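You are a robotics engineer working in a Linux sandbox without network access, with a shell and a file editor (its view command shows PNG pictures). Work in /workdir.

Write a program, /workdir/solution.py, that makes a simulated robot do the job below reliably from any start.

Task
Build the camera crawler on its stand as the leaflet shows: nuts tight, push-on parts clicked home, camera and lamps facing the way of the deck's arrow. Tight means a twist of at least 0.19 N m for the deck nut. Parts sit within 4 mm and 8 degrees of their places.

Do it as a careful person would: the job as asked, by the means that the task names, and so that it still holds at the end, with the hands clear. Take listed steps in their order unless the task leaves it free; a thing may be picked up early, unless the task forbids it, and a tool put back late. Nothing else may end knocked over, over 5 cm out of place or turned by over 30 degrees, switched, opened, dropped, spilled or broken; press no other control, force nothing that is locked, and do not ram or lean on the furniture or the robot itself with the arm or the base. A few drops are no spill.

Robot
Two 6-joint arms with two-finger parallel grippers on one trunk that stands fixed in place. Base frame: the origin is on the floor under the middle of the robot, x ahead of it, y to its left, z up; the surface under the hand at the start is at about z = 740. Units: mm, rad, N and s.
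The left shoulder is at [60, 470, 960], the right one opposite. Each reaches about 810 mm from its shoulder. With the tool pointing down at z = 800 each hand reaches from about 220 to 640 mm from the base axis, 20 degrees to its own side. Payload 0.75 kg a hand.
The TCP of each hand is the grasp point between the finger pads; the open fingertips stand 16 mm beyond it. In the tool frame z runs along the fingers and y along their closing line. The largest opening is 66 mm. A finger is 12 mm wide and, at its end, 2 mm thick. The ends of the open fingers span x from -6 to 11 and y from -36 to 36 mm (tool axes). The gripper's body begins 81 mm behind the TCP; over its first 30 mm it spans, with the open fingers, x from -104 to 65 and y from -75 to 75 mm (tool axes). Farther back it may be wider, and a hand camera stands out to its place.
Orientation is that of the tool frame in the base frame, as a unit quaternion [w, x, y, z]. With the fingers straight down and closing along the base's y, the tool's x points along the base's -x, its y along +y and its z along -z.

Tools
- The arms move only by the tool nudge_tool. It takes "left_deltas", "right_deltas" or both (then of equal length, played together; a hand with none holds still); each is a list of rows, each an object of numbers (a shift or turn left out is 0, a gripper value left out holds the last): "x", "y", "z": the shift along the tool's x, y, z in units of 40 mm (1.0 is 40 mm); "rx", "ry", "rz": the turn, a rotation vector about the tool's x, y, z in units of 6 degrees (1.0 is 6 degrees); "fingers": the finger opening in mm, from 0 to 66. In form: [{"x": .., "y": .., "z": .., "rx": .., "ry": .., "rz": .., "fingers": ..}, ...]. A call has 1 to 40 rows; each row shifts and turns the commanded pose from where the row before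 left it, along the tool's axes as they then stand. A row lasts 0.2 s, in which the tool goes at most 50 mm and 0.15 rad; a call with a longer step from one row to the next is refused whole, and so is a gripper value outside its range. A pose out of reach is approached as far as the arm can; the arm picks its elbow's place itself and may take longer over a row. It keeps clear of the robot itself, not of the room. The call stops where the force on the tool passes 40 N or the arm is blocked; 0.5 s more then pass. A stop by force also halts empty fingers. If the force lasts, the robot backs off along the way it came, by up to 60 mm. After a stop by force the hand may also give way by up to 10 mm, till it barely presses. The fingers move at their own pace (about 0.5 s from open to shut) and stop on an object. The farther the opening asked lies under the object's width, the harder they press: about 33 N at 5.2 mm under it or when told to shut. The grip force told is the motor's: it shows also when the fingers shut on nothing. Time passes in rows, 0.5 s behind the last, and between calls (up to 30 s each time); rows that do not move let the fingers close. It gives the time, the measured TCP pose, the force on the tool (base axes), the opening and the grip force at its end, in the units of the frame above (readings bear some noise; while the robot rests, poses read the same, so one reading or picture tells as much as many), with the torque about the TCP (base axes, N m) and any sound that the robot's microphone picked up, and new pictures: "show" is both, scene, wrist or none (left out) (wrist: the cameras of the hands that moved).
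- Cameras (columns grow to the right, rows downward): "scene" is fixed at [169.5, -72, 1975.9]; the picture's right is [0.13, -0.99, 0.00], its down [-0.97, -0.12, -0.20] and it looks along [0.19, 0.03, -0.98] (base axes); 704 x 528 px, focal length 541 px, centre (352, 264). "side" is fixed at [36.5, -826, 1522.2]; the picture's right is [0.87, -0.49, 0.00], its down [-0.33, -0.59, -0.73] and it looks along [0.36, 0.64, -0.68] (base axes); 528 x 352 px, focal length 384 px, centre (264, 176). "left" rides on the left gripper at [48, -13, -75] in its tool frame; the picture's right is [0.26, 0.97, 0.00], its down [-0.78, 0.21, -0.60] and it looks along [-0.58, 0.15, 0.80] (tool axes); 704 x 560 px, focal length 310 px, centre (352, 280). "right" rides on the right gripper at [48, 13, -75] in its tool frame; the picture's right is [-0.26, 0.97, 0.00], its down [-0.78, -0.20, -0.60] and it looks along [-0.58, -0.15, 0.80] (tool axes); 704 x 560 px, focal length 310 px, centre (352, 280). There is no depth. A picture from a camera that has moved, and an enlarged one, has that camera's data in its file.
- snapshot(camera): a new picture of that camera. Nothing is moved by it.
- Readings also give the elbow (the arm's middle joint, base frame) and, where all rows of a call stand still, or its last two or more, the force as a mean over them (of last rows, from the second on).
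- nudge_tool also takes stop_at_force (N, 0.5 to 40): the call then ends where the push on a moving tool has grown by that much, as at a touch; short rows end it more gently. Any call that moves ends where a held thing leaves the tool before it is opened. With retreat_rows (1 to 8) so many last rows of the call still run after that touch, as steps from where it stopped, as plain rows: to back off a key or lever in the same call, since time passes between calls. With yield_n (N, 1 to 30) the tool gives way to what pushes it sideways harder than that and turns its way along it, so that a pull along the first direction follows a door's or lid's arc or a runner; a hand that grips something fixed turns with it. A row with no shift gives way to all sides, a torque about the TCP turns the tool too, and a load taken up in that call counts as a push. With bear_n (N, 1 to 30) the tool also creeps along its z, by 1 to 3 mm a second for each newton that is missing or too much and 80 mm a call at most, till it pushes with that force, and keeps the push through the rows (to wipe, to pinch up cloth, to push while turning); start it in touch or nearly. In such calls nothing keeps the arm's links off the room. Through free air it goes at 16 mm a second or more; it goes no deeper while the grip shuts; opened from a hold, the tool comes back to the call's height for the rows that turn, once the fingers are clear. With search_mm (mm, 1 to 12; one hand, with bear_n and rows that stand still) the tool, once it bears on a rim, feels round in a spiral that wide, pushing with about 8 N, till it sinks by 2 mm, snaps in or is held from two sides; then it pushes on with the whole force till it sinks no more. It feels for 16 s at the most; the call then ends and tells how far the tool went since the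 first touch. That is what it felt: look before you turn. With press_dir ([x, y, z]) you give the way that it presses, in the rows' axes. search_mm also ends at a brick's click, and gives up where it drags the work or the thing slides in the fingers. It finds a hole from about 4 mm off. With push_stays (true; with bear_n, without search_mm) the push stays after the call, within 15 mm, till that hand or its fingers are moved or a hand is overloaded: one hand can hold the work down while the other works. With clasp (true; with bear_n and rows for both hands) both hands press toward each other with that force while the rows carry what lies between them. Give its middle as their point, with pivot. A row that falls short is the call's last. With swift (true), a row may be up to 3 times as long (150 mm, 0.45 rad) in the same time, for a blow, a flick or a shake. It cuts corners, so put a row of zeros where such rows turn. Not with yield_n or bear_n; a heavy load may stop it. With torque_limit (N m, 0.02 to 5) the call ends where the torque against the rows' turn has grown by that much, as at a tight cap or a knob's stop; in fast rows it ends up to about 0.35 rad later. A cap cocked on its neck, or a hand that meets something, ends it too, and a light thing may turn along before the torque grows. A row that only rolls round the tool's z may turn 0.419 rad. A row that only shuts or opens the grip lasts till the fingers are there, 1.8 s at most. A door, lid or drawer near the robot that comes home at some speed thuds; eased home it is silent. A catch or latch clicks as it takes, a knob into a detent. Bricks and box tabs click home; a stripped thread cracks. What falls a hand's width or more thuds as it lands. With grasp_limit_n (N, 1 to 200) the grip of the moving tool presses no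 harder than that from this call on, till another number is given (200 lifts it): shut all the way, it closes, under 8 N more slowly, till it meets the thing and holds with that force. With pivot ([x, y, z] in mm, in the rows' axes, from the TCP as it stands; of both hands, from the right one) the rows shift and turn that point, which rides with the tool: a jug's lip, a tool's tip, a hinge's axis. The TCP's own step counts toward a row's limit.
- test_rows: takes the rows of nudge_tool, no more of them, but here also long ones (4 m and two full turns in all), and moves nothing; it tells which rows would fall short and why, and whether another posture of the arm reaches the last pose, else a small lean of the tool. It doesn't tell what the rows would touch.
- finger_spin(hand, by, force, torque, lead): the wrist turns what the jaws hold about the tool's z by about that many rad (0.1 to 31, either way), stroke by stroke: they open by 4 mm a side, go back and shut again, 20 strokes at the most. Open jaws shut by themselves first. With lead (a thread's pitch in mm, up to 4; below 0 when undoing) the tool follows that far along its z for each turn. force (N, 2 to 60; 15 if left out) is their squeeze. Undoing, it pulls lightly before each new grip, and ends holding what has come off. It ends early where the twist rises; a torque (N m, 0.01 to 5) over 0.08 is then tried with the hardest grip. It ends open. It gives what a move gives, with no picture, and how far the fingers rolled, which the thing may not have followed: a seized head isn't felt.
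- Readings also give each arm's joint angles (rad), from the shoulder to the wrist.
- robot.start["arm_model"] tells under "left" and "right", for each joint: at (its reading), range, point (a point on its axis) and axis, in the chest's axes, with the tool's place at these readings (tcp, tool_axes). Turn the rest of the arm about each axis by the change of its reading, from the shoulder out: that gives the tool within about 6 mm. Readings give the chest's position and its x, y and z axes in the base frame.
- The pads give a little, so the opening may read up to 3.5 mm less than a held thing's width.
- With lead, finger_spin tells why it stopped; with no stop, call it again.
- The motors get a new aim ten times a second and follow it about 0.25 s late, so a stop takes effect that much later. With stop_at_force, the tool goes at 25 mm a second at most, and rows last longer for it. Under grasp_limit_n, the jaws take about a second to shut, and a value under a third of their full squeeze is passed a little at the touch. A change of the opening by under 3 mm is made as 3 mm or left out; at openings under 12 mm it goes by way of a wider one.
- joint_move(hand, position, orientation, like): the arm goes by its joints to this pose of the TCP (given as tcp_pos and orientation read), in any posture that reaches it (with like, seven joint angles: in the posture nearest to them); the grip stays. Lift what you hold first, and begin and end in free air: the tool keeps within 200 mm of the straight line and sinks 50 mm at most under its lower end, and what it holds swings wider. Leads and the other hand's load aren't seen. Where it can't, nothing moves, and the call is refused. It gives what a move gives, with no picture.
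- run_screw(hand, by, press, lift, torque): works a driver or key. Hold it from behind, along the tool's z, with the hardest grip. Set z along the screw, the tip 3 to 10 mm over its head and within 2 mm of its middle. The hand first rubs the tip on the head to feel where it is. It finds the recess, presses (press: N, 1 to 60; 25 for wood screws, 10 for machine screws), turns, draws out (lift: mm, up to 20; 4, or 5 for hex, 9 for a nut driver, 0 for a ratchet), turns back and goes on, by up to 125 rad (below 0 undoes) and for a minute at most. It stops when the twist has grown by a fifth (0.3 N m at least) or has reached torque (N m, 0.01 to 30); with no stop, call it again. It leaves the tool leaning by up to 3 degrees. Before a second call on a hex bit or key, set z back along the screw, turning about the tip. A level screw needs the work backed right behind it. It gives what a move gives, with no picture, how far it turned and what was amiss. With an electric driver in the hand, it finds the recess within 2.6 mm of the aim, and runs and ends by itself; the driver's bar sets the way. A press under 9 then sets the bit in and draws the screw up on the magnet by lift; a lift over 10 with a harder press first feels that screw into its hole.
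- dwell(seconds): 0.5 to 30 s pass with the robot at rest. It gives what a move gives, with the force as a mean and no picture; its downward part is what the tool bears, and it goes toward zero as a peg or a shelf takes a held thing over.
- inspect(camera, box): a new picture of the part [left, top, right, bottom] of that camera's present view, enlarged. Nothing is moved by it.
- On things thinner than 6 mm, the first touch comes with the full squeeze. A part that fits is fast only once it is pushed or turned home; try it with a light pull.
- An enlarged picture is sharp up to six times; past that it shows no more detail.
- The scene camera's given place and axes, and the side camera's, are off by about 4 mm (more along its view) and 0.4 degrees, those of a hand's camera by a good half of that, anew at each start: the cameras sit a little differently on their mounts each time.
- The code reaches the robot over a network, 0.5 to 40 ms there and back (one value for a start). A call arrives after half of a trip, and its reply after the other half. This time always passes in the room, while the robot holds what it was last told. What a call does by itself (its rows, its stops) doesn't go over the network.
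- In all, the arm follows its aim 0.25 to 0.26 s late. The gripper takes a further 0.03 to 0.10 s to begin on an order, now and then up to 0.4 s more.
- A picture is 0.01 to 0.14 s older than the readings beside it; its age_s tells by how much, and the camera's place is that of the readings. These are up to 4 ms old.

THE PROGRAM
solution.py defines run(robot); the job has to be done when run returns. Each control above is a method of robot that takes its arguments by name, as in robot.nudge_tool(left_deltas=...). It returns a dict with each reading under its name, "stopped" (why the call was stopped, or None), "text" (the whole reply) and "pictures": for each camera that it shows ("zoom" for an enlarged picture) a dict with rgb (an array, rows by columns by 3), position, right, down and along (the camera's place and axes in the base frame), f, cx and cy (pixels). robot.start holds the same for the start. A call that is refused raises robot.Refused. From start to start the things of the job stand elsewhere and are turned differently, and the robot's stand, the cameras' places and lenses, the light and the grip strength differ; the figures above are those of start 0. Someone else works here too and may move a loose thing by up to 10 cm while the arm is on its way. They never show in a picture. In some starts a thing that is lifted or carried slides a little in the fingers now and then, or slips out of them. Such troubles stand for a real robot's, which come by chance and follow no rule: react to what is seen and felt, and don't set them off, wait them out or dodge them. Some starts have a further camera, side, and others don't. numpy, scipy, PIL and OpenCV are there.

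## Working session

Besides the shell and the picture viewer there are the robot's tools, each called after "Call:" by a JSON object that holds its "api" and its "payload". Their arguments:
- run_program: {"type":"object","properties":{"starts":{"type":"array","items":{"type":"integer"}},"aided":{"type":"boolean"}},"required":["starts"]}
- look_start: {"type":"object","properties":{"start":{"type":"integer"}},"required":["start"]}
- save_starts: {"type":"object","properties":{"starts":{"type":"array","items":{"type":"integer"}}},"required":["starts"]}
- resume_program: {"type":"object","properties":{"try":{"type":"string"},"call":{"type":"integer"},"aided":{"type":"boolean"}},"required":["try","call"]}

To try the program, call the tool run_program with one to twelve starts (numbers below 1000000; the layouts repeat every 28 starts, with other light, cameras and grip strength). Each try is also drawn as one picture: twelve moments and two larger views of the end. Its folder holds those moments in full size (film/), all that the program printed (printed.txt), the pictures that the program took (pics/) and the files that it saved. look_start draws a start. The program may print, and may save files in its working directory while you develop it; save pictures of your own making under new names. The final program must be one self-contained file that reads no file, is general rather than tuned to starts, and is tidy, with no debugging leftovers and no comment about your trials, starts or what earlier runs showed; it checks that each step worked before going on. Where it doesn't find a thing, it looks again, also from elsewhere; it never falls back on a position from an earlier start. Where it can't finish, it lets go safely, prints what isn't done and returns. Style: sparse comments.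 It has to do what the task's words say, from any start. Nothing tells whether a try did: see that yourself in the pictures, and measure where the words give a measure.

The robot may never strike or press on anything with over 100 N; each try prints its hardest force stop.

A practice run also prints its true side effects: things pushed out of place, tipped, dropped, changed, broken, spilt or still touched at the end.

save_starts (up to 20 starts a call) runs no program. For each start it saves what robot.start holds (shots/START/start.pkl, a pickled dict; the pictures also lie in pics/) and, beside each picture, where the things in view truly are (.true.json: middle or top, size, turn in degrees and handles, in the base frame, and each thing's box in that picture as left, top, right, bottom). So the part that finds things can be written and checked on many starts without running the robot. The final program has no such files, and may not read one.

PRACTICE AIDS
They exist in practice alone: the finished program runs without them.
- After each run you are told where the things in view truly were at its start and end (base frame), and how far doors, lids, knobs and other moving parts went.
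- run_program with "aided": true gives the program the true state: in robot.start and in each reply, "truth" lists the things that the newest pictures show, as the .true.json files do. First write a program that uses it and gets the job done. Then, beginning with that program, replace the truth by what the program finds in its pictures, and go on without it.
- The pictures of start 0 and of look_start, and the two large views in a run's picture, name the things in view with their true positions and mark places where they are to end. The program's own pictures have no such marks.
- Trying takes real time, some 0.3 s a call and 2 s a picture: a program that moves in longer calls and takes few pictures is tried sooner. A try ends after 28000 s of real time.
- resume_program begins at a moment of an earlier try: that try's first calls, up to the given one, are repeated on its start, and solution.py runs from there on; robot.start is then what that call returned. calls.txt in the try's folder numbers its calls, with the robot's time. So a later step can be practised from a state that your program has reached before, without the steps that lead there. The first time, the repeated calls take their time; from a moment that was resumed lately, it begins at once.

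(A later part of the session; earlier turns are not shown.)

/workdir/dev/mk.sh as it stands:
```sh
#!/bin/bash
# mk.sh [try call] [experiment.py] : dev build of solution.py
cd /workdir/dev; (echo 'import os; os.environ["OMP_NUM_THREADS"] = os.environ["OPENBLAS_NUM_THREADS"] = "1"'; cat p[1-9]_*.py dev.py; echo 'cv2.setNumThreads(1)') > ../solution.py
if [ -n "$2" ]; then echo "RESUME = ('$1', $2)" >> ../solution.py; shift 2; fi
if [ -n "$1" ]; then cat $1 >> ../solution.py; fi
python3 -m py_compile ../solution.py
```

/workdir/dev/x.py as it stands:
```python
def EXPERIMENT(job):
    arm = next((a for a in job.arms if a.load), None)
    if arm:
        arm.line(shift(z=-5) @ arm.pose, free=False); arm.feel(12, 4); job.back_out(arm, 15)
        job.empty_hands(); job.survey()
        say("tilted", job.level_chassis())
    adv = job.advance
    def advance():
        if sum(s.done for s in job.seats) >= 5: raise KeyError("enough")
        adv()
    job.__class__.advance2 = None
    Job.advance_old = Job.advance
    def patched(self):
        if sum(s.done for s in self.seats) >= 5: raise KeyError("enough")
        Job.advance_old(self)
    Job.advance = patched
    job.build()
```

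Call:
{"api": "resume_program", "payload": {"try": "046_start1030", "call": 338, "aided": true}}

```text
start 1030: the program ran to its end; ended at 935 s after 205 calls; force stops 0; side effects: none; picture: runs/049_start1030/film.png
truly, at the start (base frame, mm): work stand middle [572.0, -75.0, 768.0], turned 50.0 degrees; crawler chassis middle [531.0, 436.0, 778.0], turned 84.0 degrees; drive wheel unit middle [433.0, 14.0, 768.0], turned -93.0 degrees; drive wheel unit middle [518.0, -338.0, 787.0], turned -95.0 degrees; drive wheel unit middle [615.0, -258.0, 787.0], turned -95.0 degrees; drive wheel unit middle [608.0, -346.0, 787.0], turned -95.0 degrees; battery pack middle [409.0, 215.0, 762.0], turned -91.0 degrees; crawler bumper middle [366.0, -395.0, 759.0], turned -95.0 degrees; crawler bumper middle [615.0, -577.0, 750.0], turned -28.0 degrees; crawler deck middle [546.0, 214.0, 769.0], turned -1.0 degrees; roll bar middle [499.0, -411.0, 799.0], turned -5.0 degrees; roll bar middle [495.0, -456.0, 799.0], turned -5.0 degrees; radio receiver middle [320.0, 310.0, 761.0], turned 117.0 degrees; mast camera middle [773.0, -497.0, 760.0], turned 130.0 degrees; deck nut middle [314.0, 86.0, 752.0], turned -126.0 degrees; deck nut middle [386.0, -284.0, 761.0], turned -35.0 degrees
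truly, at the end (base frame, mm): work stand middle [394.0, -57.0, 768.0], turned 119.0 degrees; crawler chassis middle [394.0, -58.0, 816.0], turned -60.0 degrees; drive wheel unit middle [391.0, 30.0, 810.0], turned 119.0 degrees; drive wheel unit middle [320.0, -10.0, 810.0], turned -60.0 degrees; drive wheel unit middle [397.0, -146.0, 810.0], turned -60.0 degrees; drive wheel unit middle [468.0, -105.0, 810.0], turned 120.0 degrees; battery pack middle [409.0, 215.0, 762.0], turned -91.0 degrees; crawler bumper middle [366.0, -395.0, 759.0], turned -95.0 degrees; crawler bumper middle [615.0, -577.0, 750.0], turned -28.0 degrees; crawler deck middle [546.0, 214.0, 769.0], turned -1.0 degrees; roll bar middle [499.0, -410.0, 799.0], turned -5.0 degrees; roll bar middle [495.0, -456.0, 799.0], turned -5.0 degrees; radio receiver middle [320.0, 310.0, 761.0], turned 117.0 degrees; mast camera middle [773.0, -497.0, 760.0], turned 130.0 degrees; deck nut middle [314.0, 86.0, 752.0], turned -126.0 degrees; deck nut middle [386.0, -284.0, 761.0], turned -35.0 degrees
(0.0, 338, '046_start1030')

    ~~~~~~~~~^^
  File "solution.py", line 2894, in build
    self.advance()
    ~~~~~~~~~~~~^^
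  File "solution.py", line 3037, in patched
    if sum(s.done for s in self.seats) >= 5: raise KeyError("enough")
                                             ^^^^^^^^^^^^^^^^^^^^^^^^
KeyError: 'enough'

rss 383 done 5 calls 543 real 173 cpu 24 filled 5
```

```bash
cd /workdir/dev; cat lg.sh; ./lg.sh 049_start1030 338 400 'TEXT|anchor|CHECK' 170 | head -70
```

```text
#!/bin/bash
# lg.sh run from to [exclude-regex] : compact log
grep -E "^\[" /workdir/runs/$1*/log.txt | awk -v a=$2 -v b=$3 '{n=substr($1,2)+0; if (n>=a && n<=b) print}' | grep -vE "${4:-fit stays|survey|truth|anchor|CHECKP|RELERR}" | sed -E 's/nudge_tool the (right|left) tool went since the first touch//; s/stopped in row [0-9]+ \((right|left) hand\)//; s/ say / /; s/it sank and bears again, or is held from two sides CMD=MEAS/SANK/; s/ +/ /g; s/\[ /[/g; s/ \]/]/g; s/ F \[[^]]*\] w ([0-9.]+) t [0-9]+/ w\1/; s/ fit / /; s/wheel unit/wheel/; s/@.*//' | cut -c1-${5:-130}
[340] base chassis 0.21 604 [0.9 -0.1 -0.3 -0.1 0. 0.] at [387.4 -61.7 785.7] 
[341] seated wheel 0.53 250 [-1.3 0.7 9.5 1. 0.4 1.2]
[342] truth [('stand', 394.0, -57.0, 119.0, 0, [740.0, 796.0]), ('chassis', 390.0, -59.0, -62.0, 12, [781.0, 862.0]), ('unit', 462.0, -109.0, 118.0, 3, [780.0, 860.0])] m
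[344] base stand 0.19 207 [3.2 2.1 0. 0. -0. 0.2] at [389.6 -59.5 740.] 
[345] seated chassis 0.71 642 [-0.4 -3.2 5.7 -11.8 0.1 0.2]
[347] base stand 0.25 172 [3.8 3.8 0.2 0. 0. -1.3] at [390.3 -57.8 740.2] 
[348] tilted chassis 0.69 540 [-0.3 -0.5 1. -0.3 0.2 -0.] at [383.1 -63.2 792.2] 
[354] pinch 55.80 56 [0.3 0.5 -0.7 0.2 -0. -0.1]
[362] base stand 0.44 214 [2.4 -0.5 0.1 0. -0. 2.6] at [392.7 -58.3 740.1] 
[363] seated chassis 0.78 711 [-0.3 0.2 -0.4 0.1 0.1 -0.6]
[365] base chassis 0.81 314 [-0.2 0.5 -0.4 -0. 0. -0.5] at [392.5 -57.8 785.6] 
[366] seated wheel 0.54 216 [1.1 -0.5 -1.8 0.3 -1.4 0.1]
[367] truth [('stand', 394.0, -57.0, 119.0, 0, [740.0, 796.0]), ('chassis', 394.0, -57.0, -61.0, 0, [786.0, 847.0]), ('unit', 321.0, -9.0, -61.0, 0, [772.0, 848.0])] mode
[369] base chassis 0.70 611 [-0.2 0.4 -0. 0.1 0. -0.1] at [392.3 -57.4 786.] 
[370] seated wheel 0.56 219 [0.5 -1.5 9.7 13. -0.4 0.3]
[371] truth [('stand', 394.0, -57.0, 119.0, 0, [740.0, 796.0]), ('chassis', 394.0, -57.0, -61.0, 0, [786.0, 847.0]), ('unit', 466.0, -106.0, 119.0, 15, [777.0, 869.0])] m
[373] base stand 0.40 187 [0.4 -0.9 -0. -0. 0. 0.5] at [392.7 -58.3 740.] 
[374] seated chassis 0.77 650 [-0.6 0.1 -0.6 -0. 0. -0.5]
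[374] TROUBLE the wheel is not home 
[389] stays chassis 0.81 717 [-0.1 0.4 1. 0.1 0.1 -0.5] at [392.6 -57.9 787.] 
[389] stays deck 0.43 741 [-0.1 0.1 -1.1 -0.1 0.4 0.1] at [543.7 214.2 756.4] 
[389] stays battery 0.69 204 [0.4 -0.1 0.7 0.2 0.3 0.1] at [406.9 214.8 763.2] [0.5 0.]
[389] stays receiver 0.57 139 [0.4 -0.1 0.8 -0. 0.1 0.1] at [317.9 309.3 763.9] [0.5 0. 0. -0.5]
[389] stays bumper 0.78 153 [0. 0.1 0.2 -0.1 0.3 0.1] at [365.3 -395.9 749.2] [0.5 -0.4]
[389] stays bumper 0.82 149 [0.1 -0.1 -0.3 -0. -0.7 0.] at [615. -577.3 739.7] [0.5 -0.1]
[389] stays wheel 0.55 302 [-0.2 -0.6 -1.9 1. -1.8 0.] at [630.4 -260.3 784.1] [0.5 -0.3 0. 0.]
[389] stays wheel 0.57 302 [0.5 0.2 -2.3 1.1 1.5 0.4] at [419. 316.9 767.5] [1.5 0. 0. 0.]
[389] stays lamp 0.78 97 [-0.5 -0.7 -1.3 -0.8 1.3 -0.1] at [341.4 -545.4 750.4] [0.3 -1.2 -0.1 -0.4]
[389] stays lamp 0.66 127 [0.4 0.1 -0.6 -1.4 0.6 0.3] at [481.4 -560.3 753.1] [1.9 -13.4 -2. -3.3]
[389] stays mast camera 0.81 208 [0.2 -1.1 -2.2 -0.9 0.4 0.] at [744.2 -527.7 757.8] 
[389] stays roll bar 0.63 172 [-0. 0. 0.1 -0.1 0.1 0.] at [494.6 -457.5 749.1] 
[389] stays roll bar 0.52 171 [-0.2 0. 0.1 -0.1 0.1 -0.] at [498.5 -411.6 749.1] 
[389] stays antenna 0.74 63 [-0.3 -0.2 -0. -0.3 0.5 0.] at [425.4 -278.8 749.] 
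[389] stays antenna 0.75 60 [-0.3 -0.2 -0.1 -0.2 0.4 0.] at [429.6 -228.9 748.9] 
[389] stays deck nut 0.83 93 [-0.2 -0.2 -0.7 -0.3 0.3 0.] at [384.5 -285.4 748.4] 
[389] stays deck nut 0.79 87 [-0.3 0. -0.6 0. 0.7 -0.] at [311.5 84.8 739.5] 
[389] stays wheel 0.68 279 [-2. -0.2 -2.9 0.5 -1.3 -0.7] at [450. -115.1 816.8] [0. 0. 0. 0.]
[389] survey [('leaf', [782.0, 1.0, 873.0]), ('part', [482.0, -342.0, 755.0]), ('boar', [483.0, 283.0, 749.0]), ('stan', [393.0, -58.0, 768.0]), ('deck', [544.0, 214.0, 7
[391] base stand 0.39 222 [-0.5 -0.6 0.6 -0.1 0.1 0.] at [392.3 -58.9 740.6] 
[392] seated chassis 0.78 581 [-0.6 0.6 -0.7 0.1 -0. -0.4]
[394] look wheel 0.61 243 [-0.6 0.9 -0.8 3.4 -0.5 -0.2] at [451.3 -114. 818.9] [0. 0. 0. 0.]
```

```bash
cd /workdir/dev; cp x.py x_level.py; ./mk.sh
```

```text
(no output)
```

Call:
{"api": "run_program", "payload": {"starts": [1030,1032,1033,1034,1035,1023,1024], "aided": true}}

```text
start 1030: the program ran to its end; ended at 2837 s after 1679 calls; force stops 0; side effects: none; picture: runs/050_start1030/film.png
truly, at the start (base frame, mm): work stand middle [572.0, -75.0, 768.0], turned 50.0 degrees; crawler chassis middle [531.0, 436.0, 778.0], turned 84.0 degrees; drive wheel unit middle [433.0, 14.0, 768.0], turned -93.0 degrees; drive wheel unit middle [518.0, -338.0, 787.0], turned -95.0 degrees; drive wheel unit middle [615.0, -258.0, 787.0], turned -95.0 degrees; drive wheel unit middle [608.0, -346.0, 787.0], turned -95.0 degrees; battery pack middle [409.0, 215.0, 762.0], turned -91.0 degrees; crawler bumper middle [366.0, -395.0, 759.0], turned -95.0 degrees; crawler bumper middle [615.0, -577.0, 750.0], turned -28.0 degrees; crawler deck middle [546.0, 214.0, 769.0], turned -1.0 degrees; roll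 bar middle [499.0, -411.0, 799.0], turned -5.0 degrees; roll bar middle [495.0, -456.0, 799.0], turned -5.0 degrees; radio receiver middle [320.0, 310.0, 761.0], turned 117.0 degrees; mast camera middle [773.0, -497.0, 760.0], turned 130.0 degrees; deck nut middle [314.0, 86.0, 752.0], turned -126.0 degrees; deck nut middle [386.0, -284.0, 761.0], turned -35.0 degrees
truly, at the end (base frame, mm): work stand middle [397.0, -59.0, 768.0], turned 120.0 degrees; crawler chassis middle [397.0, -59.0, 816.0], turned -60.0 degrees; drive wheel unit middle [394.0, 29.0, 810.0], turned 120.0 degrees; drive wheel unit middle [323.0, -12.0, 810.0], turned -60.0 degrees; drive wheel unit middle [400.0, -146.0, 810.0], turned -60.0 degrees; drive wheel unit middle [472.0, -106.0, 810.0], turned 120.0 degrees; battery pack middle [397.0, -59.0, 813.0], turned -60.0 degrees; crawler bumper middle [341.0, 39.0, 806.0], turned 120.0 degrees; crawler bumper middle [453.0, -157.0, 806.0], turned -61.0 degrees; crawler deck middle [397.0, -59.0, 841.0], turned -60.0 degrees; roll bar middle [363.0, -79.0, 883.0], turned 120.0 degrees; roll bar middle [432.0, -39.0, 883.0], turned 120.0 degrees; radio receiver middle [356.0, 13.0, 846.0], turned 120.0 degrees; mast camera middle [399.0, -62.0, 875.0], turned -61.0 degrees; deck nut middle [372.0, -16.0, 846.0], turned -119.0 degrees; deck nut middle [422.0, -102.0, 846.0], turned -48.0 degrees
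rss 424 done 19 calls 1679 real 2048 cpu 217 filled 19

start 1032: the program ran to its end; ended at 1559 s after 856 calls; force stops 0; side effects: none; picture: runs/050_start1032/film.png
truly, at the start (base frame, mm): work stand middle [501.0, 151.0, 768.0], turned 179.0 degrees; crawler chassis middle [537.0, 641.0, 778.0], turned -109.0 degrees; drive wheel unit middle [536.0, 28.0, 769.0], turned -27.0 degrees; drive wheel unit middle [529.0, -139.0, 787.0], turned -90.0 degrees; drive wheel unit middle [619.0, -51.0, 787.0], turned -90.0 degrees; drive wheel unit middle [619.0, -139.0, 787.0], turned -90.0 degrees; battery pack middle [425.0, 417.0, 762.0], turned -89.0 degrees; crawler bumper middle [338.0, -384.0, 750.0], turned -165.0 degrees; crawler bumper middle [354.0, -264.0, 759.0], turned -179.0 degrees; crawler deck middle [562.0, 420.0, 769.0], turned 1.0 degrees; roll bar middle [517.0, -213.0, 799.0], turned 0.0 degrees; roll bar middle [517.0, -259.0, 799.0], turned 0.0 degrees; radio receiver middle [437.0, 254.0, 752.0], turned -139.0 degrees; mast camera middle [630.0, -296.0, 764.0], turned -101.0 degrees; deck nut middle [639.0, 32.0, 752.0], turned -160.0 degrees; deck nut middle [334.0, 58.0, 752.0], turned 170.0 degrees
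truly, at the end (base frame, mm): work stand middle [412.0, 109.0, 768.0], turned -137.0 degrees; crawler chassis middle [413.0, 110.0, 816.0], turned -137.0 degrees; drive wheel unit middle [443.0, 193.0, 810.0], turned -138.0 degrees; drive wheel unit middle [383.0, 27.0, 810.0], turned 43.0 degrees; drive wheel unit middle [328.0, 87.0, 810.0], turned -138.0 degrees; drive wheel unit middle [607.0, -377.0, 776.0], turned 16.0 degrees; battery pack middle [425.0, 417.0, 762.0], turned -89.0 degrees; crawler bumper middle [338.0, -384.0, 750.0], turned -165.0 degrees; crawler bumper middle [354.0, -264.0, 759.0], turned -179.0 degrees; crawler deck middle [562.0, 420.0, 769.0], turned 1.0 degrees; roll bar middle [517.0, -203.0, 799.0], turned 0.0 degrees; roll bar middle [517.0, -228.0, 793.0], turned 0.0 degrees; radio receiver middle [353.0, 315.0, 752.0], turned -180.0 degrees; mast camera middle [402.0, 518.0, 769.0], turned -179.0 degrees; deck nut middle [426.0, 302.0, 752.0], turned -99.0 degrees; deck nut middle [306.0, 253.0, 752.0], turned -177.0 degrees
e "solution.py", line 2440, in take
    route, pick, opening = self.approach(thing, plan)
                           ~~~~~~~~~~~~~^^^^^^^^^^^^^
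  File "solution.py", line 2411, in approach
    raise Trouble(f"the {thing.kind.name} can't be got at")
<run_path>.Trouble: the wheel unit can't be got at

rss 504 done 4 calls 856 real 1256 cpu 300 filled 4

start 1033: the program ran to its end; ended at 2738 s after 1472 calls; force stops 0; side effects: crawler hoop on the floor; picture: runs/050_start1033/film.png
truly, at the start (base frame, mm): work stand middle [510.0, 143.0, 768.0], turned 23.0 degrees; crawler chassis middle [412.0, 591.0, 778.0], turned 10.0 degrees; drive wheel unit middle [479.0, -101.0, 787.0], turned -90.0 degrees; drive wheel unit middle [479.0, -189.0, 787.0], turned -90.0 degrees; drive wheel unit middle [550.0, -30.0, 768.0], turned 93.0 degrees; drive wheel unit middle [666.0, -161.0, 768.0], turned -171.0 degrees; battery pack middle [376.0, 382.0, 762.0], turned -86.0 degrees; crawler bumper middle [392.0, -395.0, 750.0], turned -12.0 degrees; crawler bumper middle [363.0, -224.0, 759.0], turned -93.0 degrees; crawler deck middle [513.0, 391.0, 769.0], turned 4.0 degrees; roll bar middle [467.0, -263.0, 799.0], turned 0.0 degrees; roll bar middle [467.0, -309.0, 799.0], turned 0.0 degrees; radio receiver middle [453.0, 275.0, 752.0], turned -82.0 degrees; mast camera middle [609.0, -305.0, 769.0], turned -2.0 degrees; deck nut middle [286.0, -31.0, 752.0], turned 164.0 degrees; deck nut middle [372.0, 114.0, 752.0], turned -35.0 degrees
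truly, at the end (base frame, mm): work stand middle [371.0, 30.0, 768.0], turned -2.0 degrees; crawler chassis middle [370.0, 30.0, 816.0], turned -2.0 degrees; drive wheel unit middle [293.0, 73.0, 810.0], turned 178.0 degrees; drive wheel unit middle [447.0, -14.0, 810.0], turned -1.0 degrees; drive wheel unit middle [450.0, 68.0, 810.0], turned 177.0 degrees; drive wheel unit middle [291.0, -8.0, 810.0], turned -2.0 degrees; battery pack middle [371.0, 29.0, 813.0], turned -2.0 degrees; crawler bumper middle [483.0, 26.0, 806.0], turned -2.0 degrees; crawler bumper middle [258.0, 33.0, 806.0], turned -2.0 degrees; crawler deck middle [370.0, 30.0, 841.0], turned 178.0 degrees; roll bar middle [97.0, 852.0, 6.0], turned 81.0 degrees; roll bar middle [369.0, -10.0, 883.0], turned 178.0 degrees; radio receiver middle [453.0, 27.0, 846.0], turned -2.0 degrees; mast camera middle [366.0, 30.0, 875.0], turned 177.0 degrees; deck nut middle [420.0, 28.0, 846.0], turned -13.0 degrees; deck nut middle [320.0, 31.0, 846.0], turned -65.0 degrees
^^^^^^^^^^^^^^^^^^^^
  File "solution.py", line 932, in follow
    self.send(rows)
    ~~~~~~~~~^^^^^^
  File "solution.py", line 877, in send
    raise Trouble(f"the {self.side} arm was stopped: {self.reply['stopped'] or 'out of reach'}")
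<run_path>.Trouble: the right arm was stopped: out of reach

rss 858 done 15 calls 1472 real 2161 cpu 446 filled 18

start 1034: the program ran to its end; ended at 2909 s after 1670 calls; force stops 0; side effects: none; picture: runs/050_start1034/film.png
truly, at the start (base frame, mm): work stand middle [552.0, 87.0, 768.0], turned -126.0 degrees; crawler chassis middle [454.0, 556.0, 779.0], turned 81.0 degrees; drive wheel unit middle [529.0, -101.0, 787.0], turned -90.0 degrees; drive wheel unit middle [529.0, -189.0, 787.0], turned -90.0 degrees; drive wheel unit middle [720.0, -309.0, 768.0], turned -8.0 degrees; drive wheel unit middle [619.0, -189.0, 787.0], turned -90.0 degrees; battery pack middle [409.0, 364.0, 762.0], turned -93.0 degrees; crawler bumper middle [336.0, -113.0, 759.0], turned -93.0 degrees; crawler bumper middle [383.0, -311.0, 759.0], turned -90.0 degrees; crawler deck middle [546.0, 356.0, 769.0], turned -3.0 degrees; roll bar middle [517.0, -263.0, 799.0], turned 0.0 degrees; roll bar middle [517.0, -309.0, 799.0], turned 0.0 degrees; radio receiver middle [440.0, 246.0, 752.0], turned 120.0 degrees; mast camera middle [337.0, -183.0, 769.0], turned 157.0 degrees; deck nut middle [644.0, -406.0, 752.0], turned -122.0 degrees; deck nut middle [431.0, 97.0, 752.0], turned 39.0 degrees
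truly, at the end (base frame, mm): work stand middle [412.0, 100.0, 768.0], turned -125.0 degrees; crawler chassis middle [412.0, 100.0, 816.0], turned -125.0 degrees; drive wheel unit middle [423.0, 187.0, 810.0], turned -125.0 degrees; drive wheel unit middle [400.0, 13.0, 810.0], turned 55.0 degrees; drive wheel unit middle [333.0, 60.0, 810.0], turned -125.0 degrees; drive wheel unit middle [489.0, 140.0, 810.0], turned 55.0 degrees; battery pack middle [412.0, 100.0, 813.0], turned -125.0 degrees; crawler bumper middle [476.0, 193.0, 806.0], turned -124.0 degrees; crawler bumper middle [347.0, 7.0, 806.0], turned 55.0 degrees; crawler deck middle [411.0, 100.0, 841.0], turned 55.0 degrees; roll bar middle [379.0, 123.0, 883.0], turned 55.0 degrees; roll bar middle [444.0, 77.0, 883.0], turned 55.0 degrees; radio receiver middle [364.0, 32.0, 846.0], turned -126.0 degrees; mast camera middle [414.0, 103.0, 875.0], turned 56.0 degrees; deck nut middle [383.0, 59.0, 846.0], turned -92.0 degrees; deck nut middle [440.0, 141.0, 846.0], turned 129.0 degrees
rss 424 done 19 calls 1670 real 2005 cpu 265 filled 19

start 1035: the program ran to its end; ended at 3582 s after 2152 calls; force stops 0; side effects: none; picture: runs/050_start1035/film.png
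truly, at the start (base frame, mm): work stand middle [594.0, 156.0, 768.0], turned 87.0 degrees; crawler chassis middle [436.0, 557.0, 779.0], turned -142.0 degrees; drive wheel unit middle [452.0, 126.0, 768.0], turned 69.0 degrees; drive wheel unit middle [529.0, -189.0, 787.0], turned -90.0 degrees; drive wheel unit middle [619.0, -101.0, 787.0], turned -90.0 degrees; drive wheel unit middle [619.0, -189.0, 787.0], turned -90.0 degrees; battery pack middle [410.0, 366.0, 762.0], turned -88.0 degrees; crawler bumper middle [403.0, 24.0, 750.0], turned -114.0 degrees; crawler bumper middle [477.0, -396.0, 750.0], turned 158.0 degrees; crawler deck middle [547.0, 371.0, 769.0], turned 2.0 degrees; roll bar middle [517.0, -263.0, 799.0], turned 0.0 degrees; roll bar middle [517.0, -309.0, 799.0], turned 0.0 degrees; radio receiver middle [320.0, 53.0, 752.0], turned 87.0 degrees; mast camera middle [661.0, -343.0, 763.0], turned -38.0 degrees; deck nut middle [397.0, -236.0, 761.0], turned 174.0 degrees; deck nut middle [358.0, -375.0, 752.0], turned 27.0 degrees
truly, at the end (base frame, mm): work stand middle [410.0, 109.0, 768.0], turned 66.0 degrees; crawler chassis middle [409.0, 108.0, 816.0], turned 66.0 degrees; drive wheel unit middle [478.0, 162.0, 810.0], turned 66.0 degrees; drive wheel unit middle [414.0, 21.0, 810.0], turned 66.0 degrees; drive wheel unit middle [405.0, 196.0, 810.0], turned -114.0 degrees; drive wheel unit middle [340.0, 55.0, 810.0], turned -114.0 degrees; battery pack middle [410.0, 108.0, 813.0], turned -114.0 degrees; crawler bumper middle [456.0, 211.0, 806.0], turned 66.0 degrees; crawler bumper middle [363.0, 6.0, 806.0], turned 65.0 degrees; crawler deck middle [410.0, 107.0, 841.0], turned 66.0 degrees; roll bar middle [446.0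, 91.0, 883.0], turned 66.0 degrees; roll bar middle [373.0, 124.0, 883.0], turned -114.0 degrees; radio receiver middle [375.0, 32.0, 846.0], turned 65.0 degrees; mast camera middle [411.0, 111.0, 875.0], turned 66.0 degrees; deck nut middle [389.0, 63.0, 846.0], turned -176.0 degrees; deck nut middle [430.0, 154.0, 846.0], turned 19.0 degrees
rss 567 done 19 calls 2152 real 2429 cpu 273 filled 19

start 1023: the program ran to its end; ended at 3617 s after 2168 calls; force stops 0; side effects: none; picture: runs/050_start1023/film.png
truly, at the start (base frame, mm): work stand middle [579.0, 46.0, 768.0], turned -24.0 degrees; crawler chassis middle [558.0, 471.0, 778.0], turned 77.0 degrees; drive wheel unit middle [564.0, -465.0, 769.0], turned 176.0 degrees; drive wheel unit middle [529.0, -289.0, 787.0], turned -90.0 degrees; drive wheel unit middle [716.0, -234.0, 768.0], turned 19.0 degrees; drive wheel unit middle [567.0, -126.0, 768.0], turned 90.0 degrees; battery pack middle [421.0, 210.0, 762.0], turned -105.0 degrees; crawler bumper middle [349.0, -380.0, 759.0], turned -47.0 degrees; crawler bumper middle [317.0, -216.0, 756.0], turned -13.0 degrees; crawler deck middle [561.0, 255.0, 769.0], turned 0.0 degrees; roll bar middle [517.0, -363.0, 799.0], turned 0.0 degrees; roll bar middle [517.0, -409.0, 799.0], turned 0.0 degrees; radio receiver middle [337.0, 5.0, 752.0], turned 55.0 degrees; mast camera middle [454.0, -133.0, 761.0], turned -91.0 degrees; deck nut middle [423.0, 63.0, 752.0], turned 100.0 degrees; deck nut middle [410.0, 7.0, 752.0], turned 148.0 degrees
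truly, at the end (base frame, mm): work stand middle [412.0, 59.0, 768.0], turned 0.0 degrees; crawler chassis middle [412.0, 59.0, 816.0], turned 1.0 degrees; drive wheel unit middle [490.0, 20.0, 810.0], turned 1.0 degrees; drive wheel unit middle [333.0, 99.0, 810.0], turned -179.0 degrees; drive wheel unit middle [335.0, 17.0, 810.0], turned 1.0 degrees; drive wheel unit middle [488.0, 102.0, 810.0], turned -179.0 degrees; battery pack middle [412.0, 59.0, 813.0], turned 1.0 degrees; crawler bumper middle [298.0, 58.0, 806.0], turned -179.0 degrees; crawler bumper middle [524.0, 61.0, 806.0], turned 1.0 degrees; crawler deck middle [412.0, 58.0, 841.0], turned -179.0 degrees; roll bar middle [412.0, 98.0, 883.0], turned 1.0 degrees; roll bar middle [413.0, 18.0, 883.0], turned -179.0 degrees; radio receiver middle [495.0, 60.0, 846.0], turned 1.0 degrees; mast camera middle [408.0, 58.0, 875.0], turned -180.0 degrees; deck nut middle [362.0, 58.0, 846.0], turned 91.0 degrees; deck nut middle [462.0, 60.0, 846.0], turned 130.0 degrees
rss 444 done 19 calls 2168 real 2525 cpu 295 filled 19

start 1024: the program ran to its end; ended at 3406 s after 1991 calls; force stops 0; side effects: crawler hoop on the floor; picture: runs/050_start1024/film.png
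truly, at the start (base frame, mm): work stand middle [579.0, -14.0, 768.0], turned 36.0 degrees; crawler chassis middle [454.0, 434.0, 779.0], turned 174.0 degrees; drive wheel unit middle [697.0, -403.0, 768.0], turned -164.0 degrees; drive wheel unit middle [514.0, -288.0, 787.0], turned -89.0 degrees; drive wheel unit middle [636.0, -258.0, 787.0], turned 88.0 degrees; drive wheel unit middle [571.0, -487.0, 768.0], turned 10.0 degrees; battery pack middle [417.0, 277.0, 762.0], turned -87.0 degrees; crawler bumper middle [353.0, -377.0, 759.0], turned 6.0 degrees; crawler bumper middle [419.0, -438.0, 758.0], turned -25.0 degrees; crawler deck middle [564.0, 227.0, 764.0], turned -133.0 degrees; roll bar middle [504.0, -362.0, 799.0], turned 1.0 degrees; roll bar middle [505.0, -408.0, 799.0], turned 1.0 degrees; radio receiver middle [412.0, 183.0, 752.0], turned -97.0 degrees; mast camera middle [581.0, -160.0, 760.0], turned -179.0 degrees; deck nut middle [412.0, -26.0, 752.0], turned 119.0 degrees; deck nut middle [317.0, -294.0, 761.0], turned 121.0 degrees
truly, at the end (base frame, mm): work stand middle [423.0, -65.0, 768.0], turned -34.0 degrees; crawler chassis middle [422.0, -65.0, 816.0], turned -34.0 degrees; drive wheel unit middle [464.0, -142.0, 810.0], turned -34.0 degrees; drive wheel unit middle [381.0, 13.0, 810.0], turned 146.0 degrees; drive wheel unit middle [510.0, -75.0, 810.0], turned 146.0 degrees; drive wheel unit middle [335.0, -55.0, 810.0], turned -34.0 degrees; battery pack middle [423.0, -66.0, 813.0], turned 145.0 degrees; crawler bumper middle [516.0, -129.0, 806.0], turned -35.0 degrees; crawler bumper middle [329.0, -2.0, 806.0], turned -34.0 degrees; crawler deck middle [424.0, -65.0, 841.0], turned -34.0 degrees; roll bar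 middle [401.0, -98.0, 883.0], turned -34.0 degrees; roll bar middle [316.0, -390.0, 6.0], turned -76.0 degrees; radio receiver middle [355.0, -18.0, 846.0], turned -34.0 degrees; mast camera middle [427.0, -67.0, 875.0], turned -36.0 degrees; deck nut middle [464.0, -93.0, 846.0], turned 131.0 degrees; deck nut middle [381.0, -37.0, 846.0], turned 106.0 degrees
ution.py", line 2440, in take
    route, pick, opening = self.approach(thing, plan)
                           ~~~~~~~~~~~~~^^^^^^^^^^^^^
  File "solution.py", line 2400, in approach
    raise Trouble(f"the {thing.kind.name} is not where it was")
<run_path>.Trouble: the roll bar is not where it was

rss 467 done 18 calls 1991 real 2570 cpu 362 filled 18
```

```bash
cd /workdir/dev; cat tr.sh; ./tr.sh 050
```

```text
#!/bin/bash
# tr.sh run-dir-prefix : troubles, briefly
for d in /workdir/runs/$1*; do echo "== $(basename $d)"; grep -E "TROUBLE|CHECKPOINT" $d/log.txt | awk '/CHECKPOINT/{n=$3} /TROUBLE/{print $0 " n=" n}' | sed -E "s/TROUBLE (the )?//; s/@ \[.*'([a-z_]+)', '([a-z_]+)'\]/<\1.\2>/; s/; the commanded.*one//; s/stopped in row [0-9]+ \([a-z]+ hand\): //" | cut -c1-110 | tr '\n' ';' | fold -w 2000; echo; done
== 050_start1023

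== 050_start1024
[239] stand was lost from view <place_stand.drag>  n=0;[1123] left arm was stopped: the held thing left the tool <follow.send>  n=12;[1527] lamp does not go on <fit_next.insert>  n=14;[1780] roll bar is not held as it was meant to be <aim_at.check_hold>  n=18;[1816] grip missed <take.pinch>  n=18;[1840] grip missed <take.pinch>  n=18;[1884] grip missed <take.pinch>  n=18;[1902] roll bar is not where it was <take.approach>  n=18;[1918] roll bar is not where it was <take.approach>  n=18;[1934] roll bar is not where it was <take.approach>  n=18;[1970] roll bar is not where it was <take.approach>  n=18;[1986] roll bar is not where it was <take.approach>  n=18;
== 050_start1030
[1276] lamp does not go on <fit_next.insert>  n=13;
== 050_start1032
[594] right arm was stopped: the held thing left the tool <follow.send>  n=4;[652] right arm was stopped: the held thing left the tool <follow.send>  n=4;[677] wheel unit can't be got at <take.approach>  n=4;[719] wheel unit can't be got at <take.approach>  n=4;[743] wheel unit can't be got at <take.approach>  n=4;[767] wheel unit can't be got at <take.approach>  n=4;[791] wheel unit can't be got at <take.approach>  n=4;[827] wheel unit can't be got at <take.approach>  n=4;[851] wheel unit can't be got at <take.approach>  n=4;
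== 050_start1033
[547] grip missed <take.pinch>  n=6;[822] deck nut is not where it was <take.approach>  n=10;[836] deck nut is not where it was <take.approach>  n=10;[850] deck nut is not where it was <take.approach>  n=10;[898] deck nut is not where it was <take.approach>  n=10;[926] deck nut is not where it was <take.approach>  n=10;[940] deck nut is not where it was <take.approach>  n=10;[960] grip missed <take.pinch>  n=10;[982] deck nut is not where it was <take.approach>  n=10;[1456] right arm was stopped: out of reach <follow.send>  n=18;[1457] right arm was stopped: out of reach <follow.send>  n=18;[1458] right arm was stopped: out of reach <follow.send>  n=18;[1459] right arm was stopped: out of reach <follow.send>  n=18;[1460] right arm was stopped: out of reach <follow.send>  n=18;[1461] right arm was stopped: out of reach <follow.send>  n=18;[1462] right arm was stopped: out of reach <follow.send>  n=18;[1463] right arm was stopped: out of reach <follow.send>  n=18;[1464] right arm was stopped: out of reach <follow.send>  n=18;
== 050_start1034
[539] grip missed <take.pinch>  n=3;[1501] roll bar has swung in the fingers <insert.aim_at>  n=18;[1546] roll bar is not held as it was meant to be <aim_at.check_hold>  n=18;
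== 050_start1035
[67] lamp is not where it was <take.approach>  n=0;[214] hand met something <pinch.lower>  n=0;[1550] right arm was stopped: out of reach <follow.send>  n=10;[1884] lamp has swung in the fingers <insert.aim_at>  n=14;
```

```bash
cd /workdir/dev; ./lg.sh 050_start1024 1735 1905 'fit stays|anchor|CHECKP|RELERR' 190
```

```text
[1735] seated roll bar 0.43 224 [-0.1 -0.2 0.4 -0.2 -0. -0.]
[1735] seated roll bar 0.25 231 [3.3 -5.5 8. -3.6 -2.8 -1.9]
[1735] agreement 0.43 [-0.6 -0.1 0.5 -0.1 0.1 0.1]
[1736] truth [('stand', 423.0, -65.0, -34.0, 0, [740.0, 796.0]), ('chassis', 422.0, -65.0, -34.0, 0, [786.0, 847.0]), ('bar', 401.0, -98.0, -34.0, 0, [834.0, 933.0])] model [395.5 -97.4 882.
[1738] look roll bar 0.79 105 [-0.3 0.1 0. 0. -0.1 -0.4] at [498.8 -408. 749.] 
[1746] pinch 8.60 10 [0.8 -0.5 0.6 -0.1 -0.3 0.1]
[1749] held roll bar 0.75 52 [-0.8 1. 0.3 -0.7 -0.4 0.1] at [500.6 -406.5 804.2] 
[1751] held roll bar 0.85 53 [-0. 0. -0.1 -0. -0.1 0.1] at [441.2 -541.5 772.9] 
[1760] look roll bar 0.81 102 [0.3 0.2 0. 0. 0.1 0.2] at [442.3 -539.8 740.] 
[1766] pinch 8.60 10 [-0.6 -0.1 0.3 0.1 0. 0.1]
[1769] held roll bar 0.80 53 [-1.1 -0.2 -0.5 -0.1 -0.4 0.] at [442.5 -540.7 794.6] 
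[1771] held roll bar 0.73 51 [-0.3 0. -0. -0. -0.3 0.] at [505.2 -202. 973.7] 
[1772] base deck 0.26 227 [-0.5 -0.2 0.3 -0. 0. 0.2] at [417.5 -64.6 830.1] 
[1774] held roll bar 0.81 52 [0.6 0.1 -0.5 -0.1 0.1 0.1] at [228.4 -9.2 978.2] 
[1775] base deck 0.30 338 [-1. -0.5 -0.1 0. 0. 0.1] at [417. -64.9 829.7] 
[1779] held roll bar 0.56 52 [-0.1 -0. 0.5 0.1 0.4 -0.1] at [439.7 -31.5 853.] 
[1780] heldfar roll bar 0.60 45 [-9.9 -2.2 -5.5 1.6 -1.1 -0.] at [431.7 -23.5 850.3] 
[1780] heldfar roll bar 0.71 55 [-41.4 -10.9 18.9 3.7 -2.4 3.1] at [432.7 -13.4 810.7] 
[1780] TROUBLE the roll bar is not held as it was meant to be 
[1782] held roll bar 0.68 65 [-1. -1. 3.9 0.3 0.9 0.4] at [432.5 -17.5 835.] 
[1784] held roll bar 0.54 64 [-1.9 -0.1 2.4 0. -0. 0.] at [442.3 -539.9 765.7] 
[1789] TEXT nudge_tool heard: thud, thud
[1801] survey [('leaf', [774.0, 60.0, 870.0]), ('part', [474.0, -294.0, 756.0]), ('boar', [481.0, 350.0, 749.0]), ('stan', [417.0, -65.0, 768.0]), ('roll', [356.0, -96.0, 895.0])]
[1803] look roll bar 0.38 72 [0.7 3.3 1.1 -5. -4.3 4.7] at [352.7 -93.1 848.] 
[1805] look roll bar 0.41 87 [6.6 -4.4 0.9 -0. -1.1 0.5] at [359.3 -97.5 848.9] 
[1807] look roll bar 0.37 85 [3.7 -1. 1. 3.6 2. -2.6] at [363. -98.5 849.9] 
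[1816] pinch 0.00 10 [-0.4 0.2 0.3 0.1 0.2 -0.1]
[1816] TROUBLE the grip missed 
[1830] survey [('leaf', [774.0, 60.0, 870.0]), ('part', [474.0, -294.0, 756.0]), ('boar', [481.0, 350.0, 749.0]), ('stan', [417.0, -65.0, 768.0]), ('roll', [356.0, -96.0, 895.0])]
[1832] look roll bar 0.41 91 [1.4 -1.7 1.3 -0.3 2.3 6.4] at [353.2 -97.6 847.8] 
[1834] look roll bar 0.39 88 [0.5 -0.5 1.5 -1.4 -3.2 0.2] at [353.7 -98.1 849.3] 
[1840] pinch 0.00 10 [0.1 0.2 2. 0.2 -0. -0.]
[1840] TROUBLE the grip missed 
[1854] survey [('leaf', [774.0, 60.0, 870.0]), ('part', [474.0, -294.0, 756.0]), ('boar', [481.0, 350.0, 749.0]), ('stan', [417.0, -65.0, 768.0]), ('roll', [359.0, -98.0, 895.0])]
[1856] base deck 0.48 231 [1.5 0.5 -0.2 -0. 0. 0.1] at [418.6 -64.4 829.6] 
[1857] seated bumper 0.67 149 [-2.2 -1.6 1.2 -1.1 -0.2 -0.9]
[1858] truth [('stand', 423.0, -65.0, -34.0, 0, [740.0, 796.0]), ('chassis', 422.0, -65.0, -34.0, 0, [786.0, 847.0]), ('bumper', 329.0, -2.0, -34.0, 0, [796.0, 816.0])] model [325.1 -0.9 805
[1861] base deck 0.52 229 [-0.8 0.3 0.2 0. 0.1 -0.1] at [417.7 -64.1 830.] 
[1862] seated bumper 0.54 145 [-0.1 -1.6 1.1 -1.1 -0.2 0.]
[1863] truth [('stand', 423.0, -65.0, -34.0, 0, [740.0, 796.0]), ('chassis', 422.0, -65.0, -34.0, 0, [786.0, 847.0]), ('bumper', 516.0, -129.0, -35.0, 0, [796.0, 816.0])] model [511. -127.8 
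[1865] base deck 0.39 195 [-0.1 -0.4 0.3 0. -0. -0.2] at [417.6 -64.5 830.1] 
[1866] seated roll bar 0.56 157 [0.1 0.2 0.4 -0.2 -0.1 0.3]
[1867] truth [('stand', 423.0, -65.0, -34.0, 0, [740.0, 796.0]), ('chassis', 422.0, -65.0, -34.0, 0, [786.0, 847.0]), ('bar', 401.0, -98.0, -34.0, 0, [834.0, 933.0])] model [394.9 -97.4 882.
[1870] look roll bar 0.31 74 [2.5 3.7 -0.1 -1.9 3.1 13.] at [360.7 -96.4 846.6] 
[1872] look roll bar 0.42 52 [18.7 -5.6 71.9 -12.6 -14.1 4.1] at [379.4 -102. 918.5] 
[1875] look roll bar 0.38 40 [-0.3 1.1 1.8 -0.4 -0.1 -4.3] at [379.1 -100.9 920.3] 
[1884] pinch 0.00 10 [-1. 0.4 1. 0.6 -0.3 0.1]
[1884] TROUBLE the grip missed 
[1898] survey [('leaf', [774.0, 60.0, 870.0]), ('part', [474.0, -294.0, 756.0]), ('boar', [481.0, 350.0, 749.0]), ('stan', [418.0, -65.0, 768.0]), ('roll', [360.0, -99.0, 895.0])]
[1900] look roll bar 0.31 99 [22.5 -10.8 26.9 -20.7 -15.8 26.9] at [376.6 -108. 873.5] 
[1902] look roll bar 0.20 74 [2.2 4.4 1.8 0.5 4.9 -0.3] at [378.8 -103.6 875.4] 
[1902] TROUBLE the roll bar is not where it was 
```

```bash
cd /workdir/dev; ./lg.sh 050_start1033 1300 1472 'fit stays|anchor|CHECKP|RELERR|survey' 220 | tail -90
```

```text
[1308] held antenna 0.75 75 [-0.1 0. 0.2 0.1 -0.8 -0.2] at [451.4 -14.1 896.] 
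[1309] base deck 0.60 285 [-0.6 0.5 -0. 0. 0. 0.4] at [367.2 31.8 829.8] 
[1313] held antenna 0.64 77 [0.1 0. -0.1 -0. 0.3 0.] at [452.2 -8.1 852.4] 
[1314] base deck 0.60 157 [0.1 0.5 0.1 0. 0. 0.1] at [367.3 32.3 829.9] 
[1317] hover antenna [0.4 0.2 15.4 -0. 0. -0.1] w11.80
[1318] down antenna [0.8 0.7 11.4 0.3 -0. 0.1] w11.80
[1319] down antenna [0.9 0.7 11.3 0.4 -0. -0.1] w11.80
[1323] hover antenna [0.6 0.1 17. 0.6 -0.2 -0.1] w11.80
[1324] down antenna [0.3 -0.2 10. 0.8 -0.2 -0.1] w11.80
[1325] down antenna [-0.1 -0.9 6.1 0.7 -0.3 -0.] w11.80
[1326] down antenna [0.2 -0.3 4.1 0.9 -0.4 -0.2] w11.80
[1327] down antenna [0.5 -0.3 3.2 1.1 -0.5 0.1] w11.80
[1328] held antenna 0.60 76 [0.1 -0. -0. 0.1 0.5 0.] at [452.4 -8.7 837.4] 
[1328] seen antenna [0.5 -0.4 3.2 0.6 -0.5 0.] w11.80
[1329] push 5 7.06 [-2.2 -2.4 6.2] 11.80
[1330] push 9 6.86 [-0.3 -0.7 10.9] 11.80
[1331] TEXT nudge_tool heard: snap
[1331] push 13 5.92 [-4.1 -3.7 14.3] 11.80
[1337] truth [('stand', 371.0, 30.0, -2.0, 0, [740.0, 796.0]), ('chassis', 370.0, 29.0, -2.0, 0, [786.0, 847.0])] model [452.1 -8.4 877.5] 178
[1339] look antenna 0.78 35 [-0.5 0.3 0. -0.1 0. -0.] at [380.3 -84.5 749.] 
[1346] pinch 11.80 13 [-0.2 0.4 0.8 0.2 -0. 0.2]
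[1349] held antenna 0.65 28 [-0.8 -0.1 -0.4 0. -0.1 -0.] at [379.7 -86.5 802.8] 
[1351] held antenna 0.55 28 [-0.1 -0.1 0.2 0.1 -0.2 0.1] at [313. -154.6 781.9] 
[1361] look antenna 0.75 93 [-0.4 1. -0.1 -0.1 -0.1 0.] at [309.6 -155. 748.9] 
[1366] lower 18 [0.7 0.4 4. -0. -0. 0.3] (array([-5.2, 14.8, 0.8]), 'left', array([-1.25, 1.08, 0.76, 0.28, 0.86, -0.73]), array([309., -154., 801.]), array([-0., -23., -12., -1., -4., 3.]), np.float64(2.5348462693149387
[1371] pinch 11.80 13 [-0.1 -0.7 -1.8 -0.2 0.1 0.1]
[1374] held antenna 0.85 87 [-1.1 0.5 -1.7 -0.8 -0.6 0.2] at [309.1 -155.4 802.7] 
[1376] held antenna 0.85 85 [0.3 -0. -0.1 -0.1 0.3 -0.2] at [454.5 80.4 899.4] 
[1377] base deck 0.50 285 [-0.6 -0.6 0.2 0. 0.1 -0.5] at [366.7 31.7 830.] 
[1382] held antenna 0.81 86 [0. -0. 0.1 0. -0.2 0.] at [454.4 66.2 853.7] 
[1383] base deck 0.52 170 [0.1 -0.1 0.3 -0.1 0. -0.1] at [366.8 31.6 830.1] 
[1385] hover antenna [-0.3 0. 14.7 0.2 0.6 -0.3] w11.80
[1386] down antenna [0.1 -0.8 8.9 -0.4 -0.1 0.2] w11.80
[1387] down antenna [0.4 -0.4 5.6 -0. -0.3 0.] w11.80
[1388] down antenna [0. -0.3 2.9 0.2 -0.2 -0.1] w11.80
[1389] down antenna [-0.3 -0.1 1.6 0.4 -0.2 -0.1] w11.80
[1390] held antenna 0.76 82 [-0.2 0. -0. 0.2 0.3 0.1] at [454.3 65.7 835.1] 
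[1390] seen antenna [-0.3 -0.2 1.7 0.6 -0.1 -0.2] w11.80
[1391] push 5 6.48 [3.8 -2.9 6.4] 11.80
[1392] push 9 6.28 [-1.6 -0.7 9.5] 11.80
[1393] push 13 6.00 [4. -3.5 15.1] 11.80
[1394] TEXT nudge_tool heard: snap
[1394] push 17 5.00 [2.2 -2.9 17.6] 11.80
[1400] truth [('stand', 371.0, 30.0, -2.0, 0, [740.0, 796.0]), ('chassis', 370.0, 30.0, -2.0, 0, [786.0, 847.0])] model [454.3 66.2 877.6] 178
[1403] look roll bar 0.77 107 [-1.1 -0.4 0. 0.1 -0.1 -0.3] at [463.9 -307.6 749.] 
[1412] pinch 8.40 10 [0.7 0.1 -0.1 0.2 0.2 0.1]
[1415] held roll bar 0.76 48 [-1.1 1.3 -0.6 -0.9 -0.2 -0.1] at [460.9 -308.3 803.] 
[1417] held roll bar 0.79 48 [-0.1 -0.2 0.1 0.1 -0.4 0.2] at [362.4 -10.9 898.5] 
[1418] base deck 0.41 210 [0.8 0.4 -0.1 0. 0. 0.7] at [367.6 32.1 829.7] 
[1423] held roll bar 0.77 49 [0.1 0.2 -0.9 -0.1 0.2 -0.3] at [364.4 -9. 852.8] 
[1424] base deck 0.47 189 [0.2 -0.2 -0.1 0. 0. -0.] at [367.8 31.9 829.7] 
[1427] hover roll bar [0.6 -0.3 15.2 0.1 -0. 0.] w8.40
[1428] down roll bar [0.1 0.2 7.5 0.1 0.2 0.1] w8.40
[1429] down roll bar [0.5 0.8 3.1 0.2 0.1 -0.] w8.40
[1430] down roll bar [-0.5 0.5 1.9 0.1 0.1 0.] w8.40
[1431] held roll bar 0.81 49 [0.9 0.6 -0.6 -0.3 0.6 0.] at [366.5 -7.9 836.4] 
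[1431] seen roll bar [0.4 -0.2 2.4 -0.3 -0.6 0.] w8.40
[1437] base deck 0.59 279 [-0.3 0.2 0.2 0. 0. -0.2] at [367.5 32.1 830.] 
[1438] seated roll bar 0.41 200 [-0.3 -0.1 0.2 0.1 -0.1 0.2]
[1438] seated roll bar 0.23 206 [-1.5 2.8 4.9 4.3 -1.1 1.]
[1438] agreement 0.41 [-0.3 -0.1 0.2 0.1 -0.1 0.2]
[1440] base deck 0.61 211 [-0. 0.2 -0. -0. -0. -0.] at [367.5 32.3 829.8] 
[1441] seated roll bar 0.44 192 [-0.3 0.1 0.3 -0. -0.2 0.]
[1441] seated roll bar 0.29 199 [2.6 2.6 7.8 1.6 -1.9 0.9]
[1441] agreement 0.42 [-0.3 0.1 0.3 -0. -0.2 0.]
[1442] truth [('stand', 371.0, 30.0, -2.0, 0, [740.0, 796.0]), ('chassis', 370.0, 30.0, -2.0, 0, [786.0, 847.0]), ('bar', 369.0, -10.0, 178.0, 0, [834.0, 933.0])] model [366.2 -7.7 882.3] 178
[1444] look roll bar 0.81 108 [-0.8 -0. 0. -0.1 -0. -0.1] at [464.2 -261.2 749.] 
[1452] pinch 8.40 10 [-0.1 0.8 -0.5 -0. -0.1 -0.]
[1455] held roll bar 0.83 38 [0.4 0.1 -1.4 0.1 -1.1 -0.3] at [463.1 -261.8 808.5] 
[1456] TEXT nudge_tool right hand out of reach, approached as far as the arm can: row 17 (row 17: the arm would meet the other arm; short by 31.0 mm and 0.017 rad)
[1456] TROUBLE the right arm was stopped: out of reach 
[1457] TEXT nudge_tool right hand out of reach, approached as far as the arm can: row 1 (row 1: the arm would meet the other arm; short by 25.0 mm and 0.017 rad)
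[1457] TROUBLE the right arm was stopped: out of reach 
[1458] TEXT nudge_tool right hand out of reach, approached as far as the arm can: row 1 (row 1: the arm would meet the other arm; short by 26.0 mm and 0.017 rad)
[1458] TROUBLE the right arm was stopped: out of reach 
[1459] TEXT nudge_tool right hand out of reach, approached as far as the arm can: row 1 (row 1: the arm would meet the other arm; short by 25.0 mm and 0.017 rad)
[1459] TROUBLE the right arm was stopped: out of reach 
[1460] TEXT nudge_tool right hand out of reach, approached as far as the arm can: row 1 (row 1: the arm would meet the other arm; short by 26.0 mm and 0.017 rad)
[1460] TROUBLE the right arm was stopped: out of reach 
[1461] TEXT nudge_tool right hand out of reach, approached as far as the arm can: row 1 (row 1: the arm would meet the other arm; short by 25.0 mm and 0.017 rad)
[1461] TROUBLE the right arm was stopped: out of reach 
[1462] TEXT nudge_tool right hand out of reach, approached as far as the arm can: row 1 (row 1: the arm would meet the other arm; short by 25.0 mm and 0.017 rad)
[1462] TROUBLE the right arm was stopped: out of reach 
[1463] TEXT nudge_tool right hand out of reach, approached as far as the arm can: row 1 (row 1: the arm would meet the other arm; short by 25.0 mm and 0.017 rad)
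[1463] TROUBLE the right arm was stopped: out of reach 
[1464] TEXT nudge_tool right hand out of reach, approached as far as the arm can: row 1 (row 1: the arm would meet the other arm; short by 25.0 mm and 0.017 rad)
[1464] TROUBLE the right arm was stopped: out of reach 
[1464] Traceback (most recent call last):
[1465] TEXT nudge_tool right hand out of reach, approached as far as the arm can: row 1 (row 1: the arm would meet the other arm; short by 26.0 mm and 0.017 rad)
[1468] TEXT nudge_tool heard: thud, thud, thud
```

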